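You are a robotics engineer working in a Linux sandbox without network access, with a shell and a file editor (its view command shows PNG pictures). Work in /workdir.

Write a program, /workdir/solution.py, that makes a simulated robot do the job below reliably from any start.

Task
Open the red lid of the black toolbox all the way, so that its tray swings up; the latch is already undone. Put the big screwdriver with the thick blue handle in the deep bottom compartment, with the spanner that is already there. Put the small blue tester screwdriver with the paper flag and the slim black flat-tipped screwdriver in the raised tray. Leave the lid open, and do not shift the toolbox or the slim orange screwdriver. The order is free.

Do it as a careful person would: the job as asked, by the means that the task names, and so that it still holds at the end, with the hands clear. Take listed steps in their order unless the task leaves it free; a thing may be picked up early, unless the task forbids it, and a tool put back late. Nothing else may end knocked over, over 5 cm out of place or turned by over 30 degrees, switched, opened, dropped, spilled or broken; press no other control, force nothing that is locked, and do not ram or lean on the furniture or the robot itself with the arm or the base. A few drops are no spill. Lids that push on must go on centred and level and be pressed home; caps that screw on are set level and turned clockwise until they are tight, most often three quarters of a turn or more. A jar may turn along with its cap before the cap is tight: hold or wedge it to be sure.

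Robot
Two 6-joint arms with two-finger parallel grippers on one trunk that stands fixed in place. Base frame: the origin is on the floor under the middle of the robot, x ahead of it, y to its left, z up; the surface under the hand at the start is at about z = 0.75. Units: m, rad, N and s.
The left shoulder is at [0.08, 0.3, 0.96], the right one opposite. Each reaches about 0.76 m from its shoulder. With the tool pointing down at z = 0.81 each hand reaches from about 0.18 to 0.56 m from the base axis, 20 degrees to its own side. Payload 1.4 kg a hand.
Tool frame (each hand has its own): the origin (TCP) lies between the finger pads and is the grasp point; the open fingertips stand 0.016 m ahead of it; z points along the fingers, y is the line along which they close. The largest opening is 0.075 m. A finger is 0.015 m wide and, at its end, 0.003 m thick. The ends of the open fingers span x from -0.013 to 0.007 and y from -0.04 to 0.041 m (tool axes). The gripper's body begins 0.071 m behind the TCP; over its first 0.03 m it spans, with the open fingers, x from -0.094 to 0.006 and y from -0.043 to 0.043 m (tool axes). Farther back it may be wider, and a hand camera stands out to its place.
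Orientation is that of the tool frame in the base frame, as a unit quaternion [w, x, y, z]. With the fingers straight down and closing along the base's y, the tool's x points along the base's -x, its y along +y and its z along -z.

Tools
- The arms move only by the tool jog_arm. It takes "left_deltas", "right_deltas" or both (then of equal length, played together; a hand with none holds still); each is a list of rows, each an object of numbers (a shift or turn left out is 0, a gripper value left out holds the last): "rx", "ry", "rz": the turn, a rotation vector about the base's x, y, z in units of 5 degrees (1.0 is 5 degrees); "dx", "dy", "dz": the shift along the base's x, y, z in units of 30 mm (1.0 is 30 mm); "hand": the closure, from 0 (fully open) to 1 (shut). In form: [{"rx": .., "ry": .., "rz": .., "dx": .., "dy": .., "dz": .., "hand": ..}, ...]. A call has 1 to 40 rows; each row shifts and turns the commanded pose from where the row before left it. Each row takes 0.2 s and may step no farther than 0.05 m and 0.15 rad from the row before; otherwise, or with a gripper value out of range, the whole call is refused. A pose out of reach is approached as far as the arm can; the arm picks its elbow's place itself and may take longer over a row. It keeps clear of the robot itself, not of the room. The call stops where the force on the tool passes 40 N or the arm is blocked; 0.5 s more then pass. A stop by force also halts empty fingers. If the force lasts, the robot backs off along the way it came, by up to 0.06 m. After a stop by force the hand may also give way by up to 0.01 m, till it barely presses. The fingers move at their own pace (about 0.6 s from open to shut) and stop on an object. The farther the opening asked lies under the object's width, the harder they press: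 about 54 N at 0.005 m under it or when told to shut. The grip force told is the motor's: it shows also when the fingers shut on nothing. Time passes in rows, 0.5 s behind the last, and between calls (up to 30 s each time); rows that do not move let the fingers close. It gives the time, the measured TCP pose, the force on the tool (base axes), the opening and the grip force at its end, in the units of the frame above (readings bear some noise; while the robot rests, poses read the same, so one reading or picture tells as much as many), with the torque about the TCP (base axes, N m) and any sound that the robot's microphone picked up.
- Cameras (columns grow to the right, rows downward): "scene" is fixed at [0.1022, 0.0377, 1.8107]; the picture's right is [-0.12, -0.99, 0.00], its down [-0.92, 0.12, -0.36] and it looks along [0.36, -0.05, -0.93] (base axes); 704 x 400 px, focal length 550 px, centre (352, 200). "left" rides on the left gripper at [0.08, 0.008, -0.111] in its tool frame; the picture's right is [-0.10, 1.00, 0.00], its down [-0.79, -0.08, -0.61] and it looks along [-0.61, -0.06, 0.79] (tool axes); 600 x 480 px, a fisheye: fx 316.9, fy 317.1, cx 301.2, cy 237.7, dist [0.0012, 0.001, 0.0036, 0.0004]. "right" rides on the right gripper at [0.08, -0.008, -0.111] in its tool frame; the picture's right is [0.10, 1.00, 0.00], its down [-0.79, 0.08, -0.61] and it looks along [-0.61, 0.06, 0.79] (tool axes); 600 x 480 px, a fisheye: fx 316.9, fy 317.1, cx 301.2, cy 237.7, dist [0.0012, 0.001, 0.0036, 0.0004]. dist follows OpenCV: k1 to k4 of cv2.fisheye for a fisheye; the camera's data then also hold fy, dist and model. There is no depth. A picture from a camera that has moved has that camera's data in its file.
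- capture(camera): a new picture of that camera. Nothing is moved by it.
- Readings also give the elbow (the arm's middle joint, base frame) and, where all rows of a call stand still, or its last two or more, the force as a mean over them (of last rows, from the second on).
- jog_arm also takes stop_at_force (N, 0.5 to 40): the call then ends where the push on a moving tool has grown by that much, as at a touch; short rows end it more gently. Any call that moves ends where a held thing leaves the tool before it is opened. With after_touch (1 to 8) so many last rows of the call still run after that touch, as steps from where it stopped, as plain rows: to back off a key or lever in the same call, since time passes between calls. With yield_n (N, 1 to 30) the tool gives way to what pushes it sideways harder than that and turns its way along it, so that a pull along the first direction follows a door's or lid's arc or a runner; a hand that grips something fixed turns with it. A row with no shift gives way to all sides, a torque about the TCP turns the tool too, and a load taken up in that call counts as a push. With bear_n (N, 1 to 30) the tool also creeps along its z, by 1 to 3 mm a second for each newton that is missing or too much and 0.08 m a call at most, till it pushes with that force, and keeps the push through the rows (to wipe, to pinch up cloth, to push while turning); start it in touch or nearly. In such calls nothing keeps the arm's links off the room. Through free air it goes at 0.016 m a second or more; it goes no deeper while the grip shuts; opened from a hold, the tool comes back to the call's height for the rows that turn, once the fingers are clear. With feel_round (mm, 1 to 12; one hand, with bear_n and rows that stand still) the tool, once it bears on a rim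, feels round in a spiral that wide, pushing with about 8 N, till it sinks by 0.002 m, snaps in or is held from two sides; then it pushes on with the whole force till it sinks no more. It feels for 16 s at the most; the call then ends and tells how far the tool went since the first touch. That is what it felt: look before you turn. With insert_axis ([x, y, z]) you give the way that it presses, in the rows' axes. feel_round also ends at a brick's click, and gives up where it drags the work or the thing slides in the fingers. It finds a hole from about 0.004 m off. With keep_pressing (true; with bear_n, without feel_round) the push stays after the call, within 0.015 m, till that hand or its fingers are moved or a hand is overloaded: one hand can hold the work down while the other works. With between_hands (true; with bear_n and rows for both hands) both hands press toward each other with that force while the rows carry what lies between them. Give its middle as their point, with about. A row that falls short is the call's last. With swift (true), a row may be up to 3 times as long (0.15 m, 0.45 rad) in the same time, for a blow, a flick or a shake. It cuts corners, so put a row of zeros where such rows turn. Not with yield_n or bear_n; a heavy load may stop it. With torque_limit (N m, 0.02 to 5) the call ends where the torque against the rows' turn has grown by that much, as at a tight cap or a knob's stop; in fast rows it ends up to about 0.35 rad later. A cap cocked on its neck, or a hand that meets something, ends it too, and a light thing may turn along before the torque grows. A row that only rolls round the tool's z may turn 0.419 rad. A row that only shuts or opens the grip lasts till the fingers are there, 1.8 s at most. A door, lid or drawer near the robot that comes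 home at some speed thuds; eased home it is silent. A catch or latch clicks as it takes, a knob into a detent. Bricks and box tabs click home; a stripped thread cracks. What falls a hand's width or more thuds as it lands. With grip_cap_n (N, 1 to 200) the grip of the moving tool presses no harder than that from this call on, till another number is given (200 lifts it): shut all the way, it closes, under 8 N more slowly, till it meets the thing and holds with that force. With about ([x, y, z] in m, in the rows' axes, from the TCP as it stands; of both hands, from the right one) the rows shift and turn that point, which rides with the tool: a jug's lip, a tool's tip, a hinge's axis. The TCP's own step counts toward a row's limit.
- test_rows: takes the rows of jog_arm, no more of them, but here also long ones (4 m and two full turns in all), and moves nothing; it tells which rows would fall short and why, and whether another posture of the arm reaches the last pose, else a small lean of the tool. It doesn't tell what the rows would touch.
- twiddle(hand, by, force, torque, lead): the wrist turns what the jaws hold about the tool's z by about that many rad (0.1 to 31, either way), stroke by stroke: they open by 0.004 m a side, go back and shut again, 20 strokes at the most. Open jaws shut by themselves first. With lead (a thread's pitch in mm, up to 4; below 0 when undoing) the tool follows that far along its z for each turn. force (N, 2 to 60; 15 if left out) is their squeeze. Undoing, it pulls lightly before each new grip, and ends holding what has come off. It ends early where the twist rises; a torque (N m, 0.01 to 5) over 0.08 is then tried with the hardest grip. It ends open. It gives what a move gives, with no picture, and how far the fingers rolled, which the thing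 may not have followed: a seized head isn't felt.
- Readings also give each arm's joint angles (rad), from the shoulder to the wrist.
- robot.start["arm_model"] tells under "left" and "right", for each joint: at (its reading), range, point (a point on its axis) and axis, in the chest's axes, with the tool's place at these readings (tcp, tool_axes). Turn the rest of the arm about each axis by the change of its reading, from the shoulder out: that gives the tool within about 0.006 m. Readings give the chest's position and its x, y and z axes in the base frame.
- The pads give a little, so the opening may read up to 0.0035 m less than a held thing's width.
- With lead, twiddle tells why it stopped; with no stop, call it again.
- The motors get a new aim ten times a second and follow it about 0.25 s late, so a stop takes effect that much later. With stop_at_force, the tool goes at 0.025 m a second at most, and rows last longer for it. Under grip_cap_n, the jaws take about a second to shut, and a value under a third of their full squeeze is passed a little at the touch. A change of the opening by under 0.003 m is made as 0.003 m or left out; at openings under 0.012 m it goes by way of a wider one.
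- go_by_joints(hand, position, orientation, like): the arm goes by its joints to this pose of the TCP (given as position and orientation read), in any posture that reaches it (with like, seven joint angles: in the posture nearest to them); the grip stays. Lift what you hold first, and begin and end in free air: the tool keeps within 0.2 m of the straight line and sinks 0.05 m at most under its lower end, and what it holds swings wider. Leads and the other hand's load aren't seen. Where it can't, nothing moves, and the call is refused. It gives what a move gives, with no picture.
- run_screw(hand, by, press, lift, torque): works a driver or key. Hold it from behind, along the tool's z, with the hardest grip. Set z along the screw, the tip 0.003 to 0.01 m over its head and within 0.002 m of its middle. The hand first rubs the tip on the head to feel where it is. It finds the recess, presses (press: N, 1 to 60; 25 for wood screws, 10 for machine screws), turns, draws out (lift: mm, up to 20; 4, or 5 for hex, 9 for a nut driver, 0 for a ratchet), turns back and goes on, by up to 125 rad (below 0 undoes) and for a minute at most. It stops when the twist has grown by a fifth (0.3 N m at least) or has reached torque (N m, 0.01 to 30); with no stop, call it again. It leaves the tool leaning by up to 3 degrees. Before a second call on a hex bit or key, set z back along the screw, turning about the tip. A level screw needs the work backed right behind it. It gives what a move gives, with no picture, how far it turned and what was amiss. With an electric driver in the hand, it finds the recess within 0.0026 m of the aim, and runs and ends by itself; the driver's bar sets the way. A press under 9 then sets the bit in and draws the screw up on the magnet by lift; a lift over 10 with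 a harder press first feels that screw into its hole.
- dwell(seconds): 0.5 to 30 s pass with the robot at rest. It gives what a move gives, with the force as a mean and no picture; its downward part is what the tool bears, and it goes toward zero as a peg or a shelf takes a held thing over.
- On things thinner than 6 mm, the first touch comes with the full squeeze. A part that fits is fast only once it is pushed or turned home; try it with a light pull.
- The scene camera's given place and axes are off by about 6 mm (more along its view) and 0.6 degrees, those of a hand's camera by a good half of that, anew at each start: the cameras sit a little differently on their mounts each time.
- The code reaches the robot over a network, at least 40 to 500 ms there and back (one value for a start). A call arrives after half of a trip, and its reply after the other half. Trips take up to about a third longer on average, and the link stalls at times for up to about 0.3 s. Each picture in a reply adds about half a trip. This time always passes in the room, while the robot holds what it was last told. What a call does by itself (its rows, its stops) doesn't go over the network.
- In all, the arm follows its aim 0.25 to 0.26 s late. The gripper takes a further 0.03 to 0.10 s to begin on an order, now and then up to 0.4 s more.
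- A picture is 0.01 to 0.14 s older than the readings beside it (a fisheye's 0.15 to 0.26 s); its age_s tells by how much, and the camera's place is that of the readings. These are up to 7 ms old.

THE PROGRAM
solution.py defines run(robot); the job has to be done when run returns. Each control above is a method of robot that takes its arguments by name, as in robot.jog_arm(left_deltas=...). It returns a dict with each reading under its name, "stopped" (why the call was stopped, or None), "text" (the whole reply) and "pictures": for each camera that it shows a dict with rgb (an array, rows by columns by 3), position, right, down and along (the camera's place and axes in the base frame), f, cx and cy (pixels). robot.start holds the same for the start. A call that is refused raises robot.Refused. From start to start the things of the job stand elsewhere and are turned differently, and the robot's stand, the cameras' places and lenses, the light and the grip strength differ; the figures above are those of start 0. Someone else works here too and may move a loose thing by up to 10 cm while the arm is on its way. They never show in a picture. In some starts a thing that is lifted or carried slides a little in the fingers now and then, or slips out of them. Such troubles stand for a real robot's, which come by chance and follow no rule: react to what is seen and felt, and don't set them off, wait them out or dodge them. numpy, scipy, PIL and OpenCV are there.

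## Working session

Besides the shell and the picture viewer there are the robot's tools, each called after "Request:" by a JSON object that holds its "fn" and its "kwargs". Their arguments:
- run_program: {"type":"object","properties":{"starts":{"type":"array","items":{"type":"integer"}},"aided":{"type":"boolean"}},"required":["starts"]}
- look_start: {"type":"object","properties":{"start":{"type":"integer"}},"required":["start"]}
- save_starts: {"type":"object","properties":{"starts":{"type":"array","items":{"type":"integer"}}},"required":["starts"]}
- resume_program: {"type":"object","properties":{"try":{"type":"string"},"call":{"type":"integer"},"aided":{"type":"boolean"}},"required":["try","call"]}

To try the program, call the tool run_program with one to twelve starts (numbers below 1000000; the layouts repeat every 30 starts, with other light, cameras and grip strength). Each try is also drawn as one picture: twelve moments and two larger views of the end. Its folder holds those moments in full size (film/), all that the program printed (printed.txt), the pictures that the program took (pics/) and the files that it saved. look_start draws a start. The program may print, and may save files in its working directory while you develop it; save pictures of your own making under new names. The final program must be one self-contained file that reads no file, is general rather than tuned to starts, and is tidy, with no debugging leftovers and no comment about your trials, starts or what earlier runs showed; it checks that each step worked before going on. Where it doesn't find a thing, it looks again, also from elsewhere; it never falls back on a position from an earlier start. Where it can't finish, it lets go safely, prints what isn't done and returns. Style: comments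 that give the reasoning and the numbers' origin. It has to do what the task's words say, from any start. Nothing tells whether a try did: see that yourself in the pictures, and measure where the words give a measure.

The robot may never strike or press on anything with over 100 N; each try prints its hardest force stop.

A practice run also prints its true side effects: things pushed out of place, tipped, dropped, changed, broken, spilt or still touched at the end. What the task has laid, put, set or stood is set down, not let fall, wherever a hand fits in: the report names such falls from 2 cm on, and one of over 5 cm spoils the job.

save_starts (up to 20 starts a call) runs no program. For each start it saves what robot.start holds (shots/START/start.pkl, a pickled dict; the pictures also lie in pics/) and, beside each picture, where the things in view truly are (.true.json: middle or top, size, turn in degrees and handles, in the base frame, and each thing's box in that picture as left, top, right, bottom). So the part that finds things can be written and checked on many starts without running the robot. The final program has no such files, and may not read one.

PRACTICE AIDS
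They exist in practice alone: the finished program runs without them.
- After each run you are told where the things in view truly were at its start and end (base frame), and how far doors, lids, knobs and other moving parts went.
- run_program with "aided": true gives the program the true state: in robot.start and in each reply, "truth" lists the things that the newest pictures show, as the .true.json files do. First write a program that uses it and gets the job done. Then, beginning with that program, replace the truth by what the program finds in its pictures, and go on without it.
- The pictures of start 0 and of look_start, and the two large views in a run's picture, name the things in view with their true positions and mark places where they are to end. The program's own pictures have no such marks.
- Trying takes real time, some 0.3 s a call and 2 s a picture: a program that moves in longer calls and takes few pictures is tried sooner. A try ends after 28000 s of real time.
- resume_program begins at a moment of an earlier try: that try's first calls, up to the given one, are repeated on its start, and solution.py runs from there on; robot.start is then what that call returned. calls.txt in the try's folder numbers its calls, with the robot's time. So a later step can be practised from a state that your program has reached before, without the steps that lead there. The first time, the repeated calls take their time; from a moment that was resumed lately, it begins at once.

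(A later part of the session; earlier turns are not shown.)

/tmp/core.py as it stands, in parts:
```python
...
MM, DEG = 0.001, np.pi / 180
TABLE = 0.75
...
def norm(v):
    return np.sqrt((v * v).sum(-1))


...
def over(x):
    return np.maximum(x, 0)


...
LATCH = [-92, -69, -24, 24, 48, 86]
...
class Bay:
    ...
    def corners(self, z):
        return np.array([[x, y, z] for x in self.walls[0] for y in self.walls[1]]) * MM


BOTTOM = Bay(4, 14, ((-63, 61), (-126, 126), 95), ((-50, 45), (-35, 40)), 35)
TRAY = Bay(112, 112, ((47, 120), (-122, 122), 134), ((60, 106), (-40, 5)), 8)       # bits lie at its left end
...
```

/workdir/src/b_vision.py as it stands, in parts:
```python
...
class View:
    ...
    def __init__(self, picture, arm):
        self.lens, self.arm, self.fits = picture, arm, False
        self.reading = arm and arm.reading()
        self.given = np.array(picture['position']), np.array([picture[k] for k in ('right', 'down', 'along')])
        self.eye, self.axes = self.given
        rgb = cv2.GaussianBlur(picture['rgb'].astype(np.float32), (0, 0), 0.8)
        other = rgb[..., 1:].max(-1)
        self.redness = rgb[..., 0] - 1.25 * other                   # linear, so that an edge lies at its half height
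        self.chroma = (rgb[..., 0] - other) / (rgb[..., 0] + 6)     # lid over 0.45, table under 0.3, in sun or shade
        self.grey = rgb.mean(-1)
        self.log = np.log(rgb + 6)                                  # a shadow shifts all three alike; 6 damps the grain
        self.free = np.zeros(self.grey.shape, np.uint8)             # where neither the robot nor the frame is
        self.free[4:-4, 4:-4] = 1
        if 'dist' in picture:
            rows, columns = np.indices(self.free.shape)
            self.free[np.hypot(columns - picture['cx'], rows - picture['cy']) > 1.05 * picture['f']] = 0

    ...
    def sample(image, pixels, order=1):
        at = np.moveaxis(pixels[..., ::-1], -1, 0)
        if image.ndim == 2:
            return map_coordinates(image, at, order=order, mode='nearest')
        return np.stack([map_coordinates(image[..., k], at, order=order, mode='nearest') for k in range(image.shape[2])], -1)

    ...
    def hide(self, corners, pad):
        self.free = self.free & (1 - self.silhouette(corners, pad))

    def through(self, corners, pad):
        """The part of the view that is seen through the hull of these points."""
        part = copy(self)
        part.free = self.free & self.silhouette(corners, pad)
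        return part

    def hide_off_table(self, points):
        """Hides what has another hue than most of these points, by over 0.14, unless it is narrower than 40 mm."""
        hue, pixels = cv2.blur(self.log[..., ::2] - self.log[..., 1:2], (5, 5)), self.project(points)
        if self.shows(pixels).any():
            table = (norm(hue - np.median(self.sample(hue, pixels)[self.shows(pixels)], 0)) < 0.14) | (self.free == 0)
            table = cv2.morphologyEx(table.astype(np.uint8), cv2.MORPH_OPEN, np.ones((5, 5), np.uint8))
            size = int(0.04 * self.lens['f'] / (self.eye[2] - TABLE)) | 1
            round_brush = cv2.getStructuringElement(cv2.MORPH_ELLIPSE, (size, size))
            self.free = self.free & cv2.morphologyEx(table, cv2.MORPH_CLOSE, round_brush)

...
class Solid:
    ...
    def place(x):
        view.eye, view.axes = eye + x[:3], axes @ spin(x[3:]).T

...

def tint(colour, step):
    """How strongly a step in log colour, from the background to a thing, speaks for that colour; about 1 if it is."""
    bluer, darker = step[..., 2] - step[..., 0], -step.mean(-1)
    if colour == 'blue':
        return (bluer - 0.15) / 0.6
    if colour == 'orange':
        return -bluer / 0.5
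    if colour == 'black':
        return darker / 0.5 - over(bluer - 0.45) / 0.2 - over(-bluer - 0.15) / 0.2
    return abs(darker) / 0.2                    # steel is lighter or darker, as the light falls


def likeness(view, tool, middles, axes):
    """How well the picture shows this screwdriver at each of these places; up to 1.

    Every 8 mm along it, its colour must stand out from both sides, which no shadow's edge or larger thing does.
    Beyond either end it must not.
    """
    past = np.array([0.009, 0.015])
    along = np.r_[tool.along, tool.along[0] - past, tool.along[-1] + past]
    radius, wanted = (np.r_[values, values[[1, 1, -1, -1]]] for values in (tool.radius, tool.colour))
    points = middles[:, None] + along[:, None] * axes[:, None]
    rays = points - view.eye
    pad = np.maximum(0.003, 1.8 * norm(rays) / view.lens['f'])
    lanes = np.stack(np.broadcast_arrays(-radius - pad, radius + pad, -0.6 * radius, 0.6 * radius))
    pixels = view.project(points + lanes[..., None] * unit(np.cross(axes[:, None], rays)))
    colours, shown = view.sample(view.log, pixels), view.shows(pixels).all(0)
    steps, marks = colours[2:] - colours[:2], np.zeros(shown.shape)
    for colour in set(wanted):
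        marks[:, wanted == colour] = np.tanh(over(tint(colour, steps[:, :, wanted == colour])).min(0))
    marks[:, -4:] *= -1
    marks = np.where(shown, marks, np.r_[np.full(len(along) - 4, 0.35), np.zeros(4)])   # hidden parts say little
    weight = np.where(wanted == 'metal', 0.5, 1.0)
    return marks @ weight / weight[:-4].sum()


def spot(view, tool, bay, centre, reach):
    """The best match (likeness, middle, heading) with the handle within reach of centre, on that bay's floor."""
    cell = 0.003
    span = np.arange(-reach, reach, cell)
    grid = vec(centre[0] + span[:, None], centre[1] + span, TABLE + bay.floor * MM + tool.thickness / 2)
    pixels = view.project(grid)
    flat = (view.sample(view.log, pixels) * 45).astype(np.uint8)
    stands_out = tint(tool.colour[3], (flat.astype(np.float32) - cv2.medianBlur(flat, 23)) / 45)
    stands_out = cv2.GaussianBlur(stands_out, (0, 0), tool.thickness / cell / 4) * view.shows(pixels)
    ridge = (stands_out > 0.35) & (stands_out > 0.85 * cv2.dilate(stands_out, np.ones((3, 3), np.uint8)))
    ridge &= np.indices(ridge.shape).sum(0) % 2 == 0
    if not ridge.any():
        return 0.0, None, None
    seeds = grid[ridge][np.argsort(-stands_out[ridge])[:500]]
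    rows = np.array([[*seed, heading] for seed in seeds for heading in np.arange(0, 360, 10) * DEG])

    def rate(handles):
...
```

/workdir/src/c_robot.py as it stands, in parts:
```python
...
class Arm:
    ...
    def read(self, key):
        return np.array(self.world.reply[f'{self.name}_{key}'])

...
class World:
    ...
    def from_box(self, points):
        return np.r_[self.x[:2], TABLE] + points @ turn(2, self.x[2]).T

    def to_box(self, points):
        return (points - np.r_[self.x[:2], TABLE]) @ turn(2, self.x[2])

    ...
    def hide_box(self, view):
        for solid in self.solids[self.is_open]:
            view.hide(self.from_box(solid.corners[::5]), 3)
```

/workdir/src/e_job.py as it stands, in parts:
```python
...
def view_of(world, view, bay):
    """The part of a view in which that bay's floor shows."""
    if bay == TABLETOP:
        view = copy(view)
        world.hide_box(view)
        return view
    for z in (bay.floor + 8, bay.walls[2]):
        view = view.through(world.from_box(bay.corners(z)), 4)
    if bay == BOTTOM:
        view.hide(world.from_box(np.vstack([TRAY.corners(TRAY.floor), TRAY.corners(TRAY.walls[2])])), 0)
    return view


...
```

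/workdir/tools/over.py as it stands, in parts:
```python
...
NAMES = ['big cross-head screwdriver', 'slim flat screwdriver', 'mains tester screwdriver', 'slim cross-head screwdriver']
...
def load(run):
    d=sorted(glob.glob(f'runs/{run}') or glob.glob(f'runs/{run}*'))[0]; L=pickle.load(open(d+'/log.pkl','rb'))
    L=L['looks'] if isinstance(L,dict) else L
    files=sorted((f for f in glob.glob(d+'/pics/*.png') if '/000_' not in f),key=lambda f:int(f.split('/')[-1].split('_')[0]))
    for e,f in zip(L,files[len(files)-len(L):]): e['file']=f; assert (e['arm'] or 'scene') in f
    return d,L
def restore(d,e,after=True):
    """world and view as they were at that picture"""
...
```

View /workdir/pics/a.png

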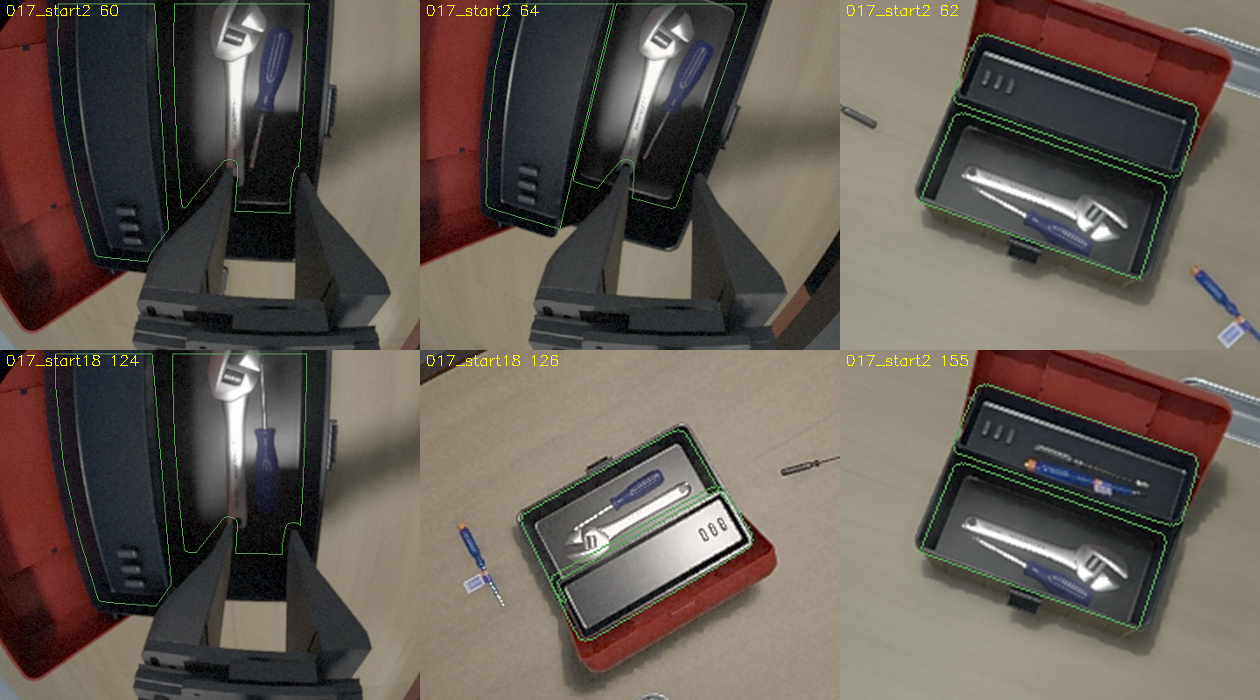

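```bash
cd /workdir; python3 - <<'P'
b=open('src/b_vision.py').read()
b=b.replace('''    def hide_off_table(self, points):''','''    def since(self, earlier):
        """What has changed since an earlier view from the same place."""
        change = copy(self)
        change.log, change.free, change.ground = self.log - earlier.log, self.free & earlier.free, 'change'
        return change

    def hide_off_table(self, points):''')
b=b.replace("        self.lens, self.arm, self.fits = picture, arm, False\n","        self.lens, self.arm, self.fits, self.ground = picture, arm, False, 'table'\n")
b=b.replace('''def tint(colour, step):''','''def tint(view, colour, thing, background):''')
b=b.replace('''    """How strongly a step in log colour, from the background to a thing, speaks for that colour; about 1 if it is."""
    bluer, darker = step[..., 2] - step[..., 0], -step.mean(-1)
    if colour == 'blue':
        return (bluer - 0.15) / 0.6
''','''    """How strongly the step in log colour from the background to a thing speaks for that colour; about 1 if it is."""
    if view.ground == 'change':
        return (norm(thing) - norm(background) - 0.05) / 0.2
    step = thing - background
    bluer, darker = step[..., 2] - step[..., 0], -step.mean(-1)
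    if colour == 'blue':                        # the step is larger from the brown table than from the grey box
        return (bluer - 0.15) / 0.6 if view.ground == 'table' else (bluer - 0.1) / 0.2
''')
b=b.replace('''    steps, marks = colours[2:] - colours[:2], np.zeros(shown.shape)
    for colour in set(wanted):
        marks[:, wanted == colour] = np.tanh(over(tint(colour, steps[:, :, wanted == colour])).min(0))
''','''    marks = np.zeros(shown.shape)
    for colour in set(wanted):
        part = colours[:, :, wanted == colour]
        marks[:, wanted == colour] = np.tanh(over(tint(view, colour, part[2:], part[:2])).min(0))
''')
b=b.replace('''    flat = (view.sample(view.log, pixels) * 45).astype(np.uint8)
    stands_out = tint(tool.colour[3], (flat.astype(np.float32) - cv2.medianBlur(flat, 23)) / 45)
''','''    flat = view.sample(view.log, pixels)
    stands_out = tint(view, tool.colour[3], flat, cv2.medianBlur((over(flat) * 45).astype(np.uint8), 23) / 45)
''')
open('src/b_vision.py','w').write(b)
e=open('src/e_job.py').read()
e=e.replace('''        view = view.through(world.from_box(bay.corners(z)), 4)
''','''        view = view.through(world.from_box(bay.corners(z)), 4)
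    if view.ground == 'table':
        view.ground = 'box'
''')
open('src/e_job.py','w').write(e)
c=open('src/c_robot.py').read()
c=c.replace('''            view.hide(self.from_box(solid.corners[::5]), 3)
''','''            view.hide(self.from_box(solid.corners), 3)
        view.hide(self.from_box(np.array(list(product(*np.reshape(LATCH, (3, 2))))) * MM), 3)
''')
open('src/c_robot.py','w').write(c)
P
tools/build.sh dev; cat > /tmp/d1.py <<'P'
import sys; sys.path.insert(0,'tools')
from over import *
def where(T,box):
    c=np.array(T['centre'])-np.r_[box,TABLE]
    return 'table' if abs(c[1])>0.13 or c[0]<-0.075 else 'tray' if c[2]>0.1 else 'bottom' if c[2]<0.035 else 'air'
res={}
for run in sys.argv[1:]:
    d,L=load(run); prev=None; seen=set(); box=L[0]['truth']['toolbox lid']['centre'][:2]
    for i,e in enumerate(L):
        if e['truth']['toolbox lid']['now']<100: continue
        now=tuple(where(e['truth'][n],box) for n in NAMES[:3])
        if e['arm'] is None:
            w,v=restore(d,e)
            if not w.is_open: continue
            if prev and (prev[1],now) not in seen:
                seen.add((prev[1],now))
                for k,t in enumerate(w.tools[:3]):
                    for bay,bn in ((BOTTOM,'bottom'),(TRAY,'tray')):
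                        new=[j for j in range(3) if now[j]==bn and prev[1][j]!=bn]
                        if new and k not in new: continue
                        s,m,h=spot(view_of(w,v.since(prev[0]),bay),t,bay,w.from_box(bay.corners(0).mean(0)),0.13)
                        err='' if not new or m is None else f"({norm(w.to_box(m)[:2]-(np.array(e['truth'][NAMES[k]]['centre'][:2])-box))/MM:.0f})"
                        res.setdefault(('diff',k,bn,bool(new)),[]).append(f'{s:.2f}'[1:]+err)
            prev=v,now
        elif e['tool'] is None and e['is_open'] and e['opening']<0.04 and L[i-1]['tool'] is not None:
            w,v=restore(d,e)
            j=L[i-1]['tool']; nxt=[x for x in L[i:] if x['arm'] is None][0]; now=tuple(where(nxt['truth'][n],box) for n in NAMES[:3])
            for k,t in enumerate(w.tools[:3]):
                for bay,bn in ((BOTTOM,'bottom'),(TRAY,'tray')):
                    if any(now[j]==bn for j in range(3)) and now[k]!=bn: continue
                    s,m,h=spot(view_of(w,v,bay),t,bay,w.from_box(bay.corners(0).mean(0)),0.13)
                    err='' if now[k]!=bn or m is None else f"({norm(w.to_box(m)[:2]-(np.array(nxt['truth'][NAMES[k]]['centre'][:2])-box))/MM:.0f})"
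                    res.setdefault(('hand',k,bn,now[k]==bn),[]).append(f'{s:.2f}'[1:]+err)
for k in sorted(res): print(k,' '.join(res[k]) if k[3] else 'max '+' '.join(sorted(res[k])[::-1][:6]))
P
OMP_NUM_THREADS=1 python3 /tmp/d1.py 009_start0 010_start18 010_start25 016_start6 016_start19 017_start1 017_start2 017_start18 017_start24 017_start25
```

```text
('diff', 0, 'bottom', False) max .74 .40 .40 .40 .40 .39
('diff', 0, 'bottom', True) .76(72) .99(12) .98(5) .99(4) .97(3) .96(2) .93(2) .00(5) .87(2) .99(8)
('diff', 0, 'tray', False) max .56 .43 .41 .41 .40 .38
('diff', 1, 'bottom', False) max .94 .44 .43 .42 .41 .41
('diff', 1, 'tray', False) max .74 .65 .48 .45 .40 .40
('diff', 1, 'tray', True) .77(2) .92(8) .38(122) .58(22) .47(70) .59(2) .94(2) .73(5) .51(4)
('diff', 2, 'bottom', False) max .76 .45 .44 .43 .42 .40
('diff', 2, 'tray', False) max .75 .65 .42 .42 .40 .39
('diff', 2, 'tray', True) .85(2) .94(9) .89(0) .92(2) .98(3) .90(1) .95(3) .95(5) .89(1) .93(6)
('hand', 0, 'bottom', False) max .49
('hand', 0, 'bottom', True) .93(7) .84(7) .93(2) .81(8) .93(13) .93(13) .88(7) .35(210) .84(73) .71(6) .90(3) .77(2) .00 .74(72) .93(5) .95(5) .85(5) .95(1) .98(3) .89(2) .90(5) .85(2) .83(3) .83(1) .89(5) .90(3) .91(4) .98(10) .83(1) .83(1)
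('hand', 0, 'tray', False) max .49 .47 .46 .45 .41 .41
('hand', 1, 'bottom', False) max .54
('hand', 1, 'tray', False) max .53 .53 .52 .51 .49 .47
('hand', 1, 'tray', True) .55(80) .52(98) .51(18) .52(19) .55(49) .55(37) .55(28) .53(26) .53(26) .70(49) .71(1) .75(52) .67(84) .65(46) .72(36) .55(38) .55(43)
('hand', 2, 'bottom', False) max .39
('hand', 2, 'tray', False) max .38 .37 .36 .36 .35 .35
('hand', 2, 'tray', True) .00(3) .00(11) .99(3) .99(1) .99(2) .99(2) .95(3) .97(1) .99(1) .99(3) .00(2)
```

```bash
cd /workdir; wc -l src/*.py tools/*; cat src/a_geometry.py
```

```text
   292 src/a_geometry.py
   347 src/b_vision.py
   278 src/c_robot.py
   245 src/d_plan.py
   286 src/e_job.py
   310 tools/L.pkl
    61 tools/ba.py
    49 tools/base.py
    11 tools/build.sh
    30 tools/cal.py
    25 tools/cam.py
   110 tools/dev.py
    24 tools/e1.py
    14 tools/e2.py
    14 tools/e3.py
    37 tools/e4.py
    45 tools/e5.py
    22 tools/e6.py
    27 tools/e7.py
    19 tools/e8.py
    78 tools/fingers.py
   102 tools/fit.py
    67 tools/fit2.py
    30 tools/kin.py
     3 tools/lg.sh
     3 tools/mk.sh
    14 tools/mont.py
     8 tools/ov.py
    67 tools/over.py
    40 tools/plans.py
    17 tools/plot.py
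    35 tools/shape.py
    42 tools/shape2.py
    33 tools/shape3.py
    15 tools/truth_table.py
  2800 total
"""Opens the toolbox and stows three screwdrivers in it.

The arms' readings are off by millimetres and degrees, and the box is so light that a finger drags it. So the box
itself serves as the calibration target: every picture of it refines one estimate of the box's place and of the arms'
and cameras' errors. Grasps, places and paths are then planned against a model of the box and the hands.

Lengths are in metres and angles in radians, except in tables that are marked as mm.
"""
from copy import copy
from dataclasses import dataclass
from itertools import product

import cv2
import numpy as np
from scipy.interpolate import BSpline
from scipy.ndimage import map_coordinates
from scipy.optimize import minimize
from scipy.spatial import ConvexHull
from scipy.spatial.transform import Rotation

MM, DEG = 0.001, np.pi / 180
TABLE = 0.75
UP = np.array([0.0, 0.0, 1.0])


class Setback(Exception):
    """A step did not work out; the job goes on with a fresh look."""


# ---------------------------------------------------------------------------------------------------------- geometry
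# These helpers take single values or stacks of them alike.

def turn(axis, angle):
    """Rotation about the x (0), y (1) or z (2) axis."""
    i, j = (axis + 1) % 3, (axis + 2) % 3
    R = np.zeros(np.shape(angle) + (3, 3))
    R[..., axis, axis] = 1
    R[..., i, i] = R[..., j, j] = np.cos(angle)
    R[..., j, i] = np.sin(angle)
    R[..., i, j] = -np.sin(angle)
    return R


def spin(vector):
    return Rotation.from_rotvec(vector).as_matrix()


def rotvec(R):
    return Rotation.from_matrix(R).as_rotvec()


def apply(R, v):
    return (R @ np.asarray(v)[..., None])[..., 0]


def vec(*parts):
    return np.stack(np.broadcast_arrays(*parts), -1).astype(float)


def norm(v):
    return np.sqrt((v * v).sum(-1))


def unit(v):
    return v / (norm(v)[..., None] + 1e-12)


def over(x):
    return np.maximum(x, 0)


def lowest(cost, low, high, starts, rounds=40):
    """Minimises a cost that takes a stack of parameter rows, from each start. Returns (cost, parameters)."""
    low, span = np.asarray(low, float), np.asarray(high, float) - low
    probe = np.vstack([np.zeros(len(low)), 1e-4 * np.eye(len(low))])

    def with_slope(u):
        c = cost(low + (u + probe) * span)
        return c[0], (c[1:] - c[0]) / 1e-4

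    fits = [minimize(with_slope, np.clip((s - low) / (span + 1e-12), 0, 1), jac=True, method='L-BFGS-B',
                     bounds=[(0, 1)] * len(low), options={'maxiter': rounds, 'maxfun': 2 * rounds, 'ftol': 1e-4})
            for s in starts]
    best = min(fits, key=lambda fit: fit.fun)
    return best.fun, low + best.x * span


def search(cost, low, high, samples=300, keep=3):
    """The same for a cost with several valleys: starts from the best of many random samples."""
    rows = np.random.default_rng(0).uniform(low, high, (samples, len(low)))
    return lowest(cost, low, high, rows[np.argsort(cost(rows))[:keep]])


# -------------------------------------------------------------------------------------------------------- kinematics
# Link lengths and ranges are those of robot.start["arm_model"]. The joints are: swing about the vertical, shoulder
# pitch, elbow (0 is straight), wrist pitch, wrist yaw and tool roll.

SIDES = {'left': 1, 'right': -1}
UPPER_ARM, FOREARM, NECK, KINK = 0.264, 0.2522, 0.074, 0.2402
WRIST = np.array([-0.0443, 0, -0.167])          # where the last two axes cross, in the tool frame
DOWN = np.diag([-1.0, 1.0, -1.0])               # the tool pointing straight down
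JOINT_HIGH = np.array([2.0, 2.059, 2.81, 1.536, 1.45, 2.059])
JOINT_LOW = np.array([-2.0, -1.536, 0.0, -1.536, -1.45, -2.059])


def shoulder(side):
    return np.array([0.06, 0.3 * side, 0.96])


def forward(side, q):
    """Tool position and orientation for joint angles, and the places of elbow, wrist pitch and wrist."""
    a = q[..., 1]
    b = a + q[..., 2]
    c = b + KINK + q[..., 3]
    out = 0.02 + np.cumsum(vec(UPPER_ARM * np.sin(a), FOREARM * np.sin(b), NECK * np.sin(c)), -1)
    up = np.cumsum(vec(UPPER_ARM * np.cos(a), FOREARM * np.cos(b), NECK * np.cos(c)), -1)
    links = shoulder(side) + vec(out * np.cos(q[..., :1]), out * np.sin(q[..., :1]), up)
    R = turn(2, q[..., 0]) @ turn(1, c - np.pi) @ turn(0, q[..., 4]) @ turn(2, q[..., 5]) @ DOWN
    return links[..., 2, :] - R @ WRIST, R, links


def inverse(side, p, R):
    """Joint angles for a tool pose. Out of reach the elbow angle comes out negative, the more so the farther."""
    w = p + R @ WRIST - shoulder(side)
    swing = np.arctan2(w[..., 1], w[..., 0])
    M = turn(2, -swing) @ R @ DOWN
    c = np.pi + np.arctan2(M[..., 0, 2], M[..., 2, 2])
    x = np.hypot(w[..., 0], w[..., 1]) - 0.02 - NECK * np.sin(c)
    z = w[..., 2] - NECK * np.cos(c)
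    cos = (x * x + z * z - UPPER_ARM ** 2 - FOREARM ** 2) / (2 * UPPER_ARM * FOREARM)
    elbow = np.arccos(np.clip(cos, -1, 1))
    a = np.arctan2(x, z) - np.arctan2(FOREARM * np.sin(elbow), UPPER_ARM + FOREARM * np.cos(elbow))
    return vec(swing, a, elbow - np.sqrt(2 * over(cos - 1)), c - a - elbow - KINK,
               -np.arcsin(np.clip(M[..., 1, 2], -1, 1)), np.arctan2(M[..., 1, 0], M[..., 1, 1]))


def spare(q):
    """How far each joint is from its limit. For the elbow this is the reach that is left, 0.1 for each 13 mm."""
    room = np.minimum(q - JOINT_LOW, JOINT_HIGH - q)
    room[..., 2] = np.minimum(0.5 * q[..., 2] * abs(q[..., 2]), JOINT_HIGH[2] - q[..., 2])
    return room


def from_robot(points):
    """Distance to the robot's own platform, shoulders and mast. Its controller keeps the hand up to 0.07 m from these."""
    platform = norm(over(abs(points - [0, 0, 0.5]) - [0.12, 0.38, 0.32]))
    shoulders = norm(vec(points[..., 0] - 0.06, abs(points[..., 1]) - 0.3, over(points[..., 2] - 0.98))) - 0.015
    return np.minimum(np.minimum(platform, shoulders), norm(points[..., :2]) - 0.03)


def attitude(heading, pitch=0.0, lean=0.0):
    """The tool over a rod that lies along heading: pitched along the rod, and leaning about it."""
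    return turn(2, heading) @ turn(0, lean) @ turn(1, -np.asarray(pitch)) @ DOWN


# ------------------------------------------------------------------------------------------------------------ shapes
# The hand, in mm in the tool frame. The body is as the robot's data sheet gives it. The fingers are wedges, measured
# in the hand cameras' pictures; each row is a section: its z, its far edge in x (the near one is at 7), its thickness.

FULL_OPENING = 0.075
FINGER = np.array([[14.5, -5, 3], [5, -13, 4], [-5, -21, 5], [-16, -28, 8], [-28, -36, 13], [-40, -43, 18],
                   [-52, -52, 22], [-65, -60, 22]]) * MM
TIP_CORNERS = np.array([[7, 0, 14.5], [-5, 0, 14.5]]) * MM
BODY_BALLS = np.array(
    [[x, y, -84, 16] for x in (-80, -56, -32, -8) for y in (-29, -10, 10, 29)]
    + [[x, y, z, 0] for x in (-94, -61, -27, 6) for y in (-43, 43) for z in (-68, -100)]
    + [[-44, 0, -125, 36], [88, 0, -121, 22]]                           # roll motor and camera
    + [[x, 0, -125, 11] for x in (0, 20, 40, 60)]) * MM                 # the camera's stalk
CAMERA = np.array([88, 0, -121]) * MM
OUTER_BALLS = np.array([[x, y, z, 0] for x in (-94, 6) for y in (-43, 43) for z in (-68, -100)]
                       + [[88, 0, -121, 22], [0, 0, 0, 25], [-44, 0, -167, 15]]) * MM     # camera, fingers, wrist
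LINK_RADIUS = 0.045


def hand_balls(opening):
    """Rows of (x, y, z, radius) that cover a hand; the fingers come first."""
    fingers = [[x, s * (opening / 2 + thick - MM), z, MM]
               for z, far, thick in FINGER for x in np.linspace(far, 7 * MM, 3) for s in (1, -1)]
    return np.vstack([fingers, BODY_BALLS])


def hand_parts(opening):
    """Corners of the convex parts that the hand's own camera sees: the two fingers and the body."""
    fingers = [[[x, s * (opening / 2 + y), z] for z, far, thick in FINGER for x in (far, 7 * MM) for y in (0, thick)]
               for s in (1, -1)]
    body = [[x, y, z] for x in (-0.094, 0.008) for y in (-0.06, 0.06) for z in (-0.063, -0.15)]
    return [np.array(part) for part in (*fingers, body)]


FINGER_BALLS = 6 * len(FINGER)

# The toolbox, in mm, measured by fitting pictures taken from several sides. Its frame stands on the table under the
# middle of the shut lid, with x toward the hinge. Blocks are (x0, x1, y0, y1, z0, z1) and mirrored in y.
HINGE = np.array([75, 0, 95]) * MM
LID_RADIUS = 0.145                              # from the hinge to the lid's front face; the catch stands out 8 mm more
LID_OPEN = 120 * DEG
LATCH = [-92, -69, -24, 24, 48, 86]
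SHUT_BLOCKS = np.array([[-70, 78, -139, 139, 0, 135], [-78, -70, -17, 17, 95, 103], LATCH]) * MM
OPEN_BLOCKS = np.array([
    [-70, -63, -139, 139, 0, 95], [61, 78, -139, 139, 0, 97], [-70, 78, 126, 139, 0, 95], LATCH,        # walls
    [-63, 61, -126, 126, 0, 4], [-8, 16, -105, 105, 0, 14],                                             # floor, spanner
    [44, 51, -128, 128, 109, 134], [116, 125, -128, 128, 109, 134], [44, 125, 120, 128, 109, 134],      # tray walls
    [47, 120, -126, 126, 109, 112], [20, 60, 126, 136, 80, 122]]) * MM                                  # its floor, links
LID_BLOCKS = np.array([[-64, 64, -132, 132, 124, 135], [-78, -64, -138, 138, 95, 125],                  # as if shut
                       [-70, 70, 131, 138, 95, 125]]) * MM


@dataclass(frozen=True)
class Bay:
    """A place where screwdrivers lie, in mm in the box frame."""
    floor: float
    clutter: float                              # how high what lies on the floor anyway reaches
    walls: tuple                                # their x and y ranges and their top
    middles: tuple                              # the x and y ranges in which a screwdriver's middle is laid
    skew: float                                 # the most that it is laid askew, in degrees

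    def corners(self, z):
        return np.array([[x, y, z] for x in self.walls[0] for y in self.walls[1]]) * MM


BOTTOM = Bay(4, 14, ((-63, 61), (-126, 126), 95), ((-50, 45), (-35, 40)), 35)
TRAY = Bay(112, 112, ((47, 120), (-122, 122), 134), ((60, 106), (-40, 5)), 8)       # bits lie at its left end
TABLETOP = Bay(0, 0, (), ((-220, 50), (-350, 350)), 180)


class DistanceField:
    """Signed distance to the toolbox, shut or open, tabulated every 2.5 mm out to 80 mm from it."""
    CELL, CORNER, CELLS = 0.0025, np.array([-0.175, 0.0, 0.0]), (182, 89, 128)

    def __init__(self, is_open):
        grid = self.CORNER + self.CELL * np.moveaxis(np.indices(self.CELLS), 0, -1)
        self.table = self.to_blocks(grid, OPEN_BLOCKS if is_open else SHUT_BLOCKS)
        if is_open:
            self.table = np.minimum(self.table, self.to_blocks(HINGE + (grid - HINGE) @ turn(1, LID_OPEN), LID_BLOCKS))

    @staticmethod
    def to_blocks(points, blocks):
        nearest = np.inf
        for block in blocks:
            dx, dy, dz = (np.maximum(block[2 * k] - points[..., k], points[..., k] - block[2 * k + 1]) for k in range(3))
            inside = np.minimum(np.maximum(np.maximum(dx, dy), dz), 0)
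            nearest = np.minimum(nearest, np.sqrt(over(dx) ** 2 + over(dy) ** 2 + over(dz) ** 2) + inside)
        return nearest

    def __call__(self, points):
        cells = (vec(points[..., 0], abs(points[..., 1]), points[..., 2]) - self.CORNER) / self.CELL
        return map_coordinates(self.table, np.moveaxis(cells, -1, 0), order=1, mode='nearest')


class Screwdriver:
    """A screwdriver's shape and, once it has been seen, its place: a bay, its middle and its tip's heading."""

    def __init__(self, name, goal, grip, sections):
        """sections: (from, to, radius, colour) in mm along its axis; grip: where on the axis it is taken."""
        self.name, self.goal, self.grip = name, goal, grip * MM
        stations = [(s, radius, colour) for a, b, radius, colour in sections for s in np.arange(a + 4, b, 8.0)]
        self.along = np.array([s[0] for s in stations]) * MM
        self.radius = np.array([s[1] for s in stations]) * MM
        self.colour = np.array([s[2] for s in stations])
        self.thickness = 2 * self.radius.max()
        self.bay = self.middle = self.heading = None
        self.turns = self.mirages = 0           # how often it was gone for, and how often it then was not there

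    def axis(self):
        return turn(2, self.heading)[:, 0]

    def handle(self):
        return self.middle + self.grip * self.axis()

    def balls(self, middle, axis):
        """Rows of (x, y, z, radius) that cover it when it lies so."""
        points = middle[..., None, :] + self.along[::2, None] * axis[..., None, :]
        return np.concatenate([points, np.broadcast_to(self.radius[::2, None], points.shape[:-1] + (1,))], -1)

    def distance(self, points):
        offset = points - self.middle
        along = np.clip(offset @ self.axis(), self.along[0], self.along[-1])
        return norm(offset - along[..., None] * self.axis()) - np.interp(along, self.along, self.radius)


def screwdrivers():
    """Measured in pictures from above. They are taken by the handle, as near their balance point as it is thick."""
    return [
        Screwdriver('the big blue screwdriver', BOTTOM, -38,
                    [(-79, -31, 12.5, 'blue'), (-31, -15, 11, 'blue'), (-15, 9, 9, 'blue'), (9, 79, 2.3, 'metal')]),
        Screwdriver('the slim black screwdriver', TRAY, -26, [(-67, 3, 5.2, 'black'), (3, 67, 1.7, 'metal')]),
        Screwdriver('the blue tester', TRAY, -34,
                    [(-68, -60, 6.5, 'orange'), (-58, -18, 7, 'blue'), (-18, 6, 4.5, 'blue'), (20, 52, 3, 'blue'),
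                     (52, 68, 1.3, 'metal')]),
        Screwdriver('the orange screwdriver', None, -26, [(-68, 2, 5.2, 'orange'), (2, 68, 1.7, 'metal')])]
```

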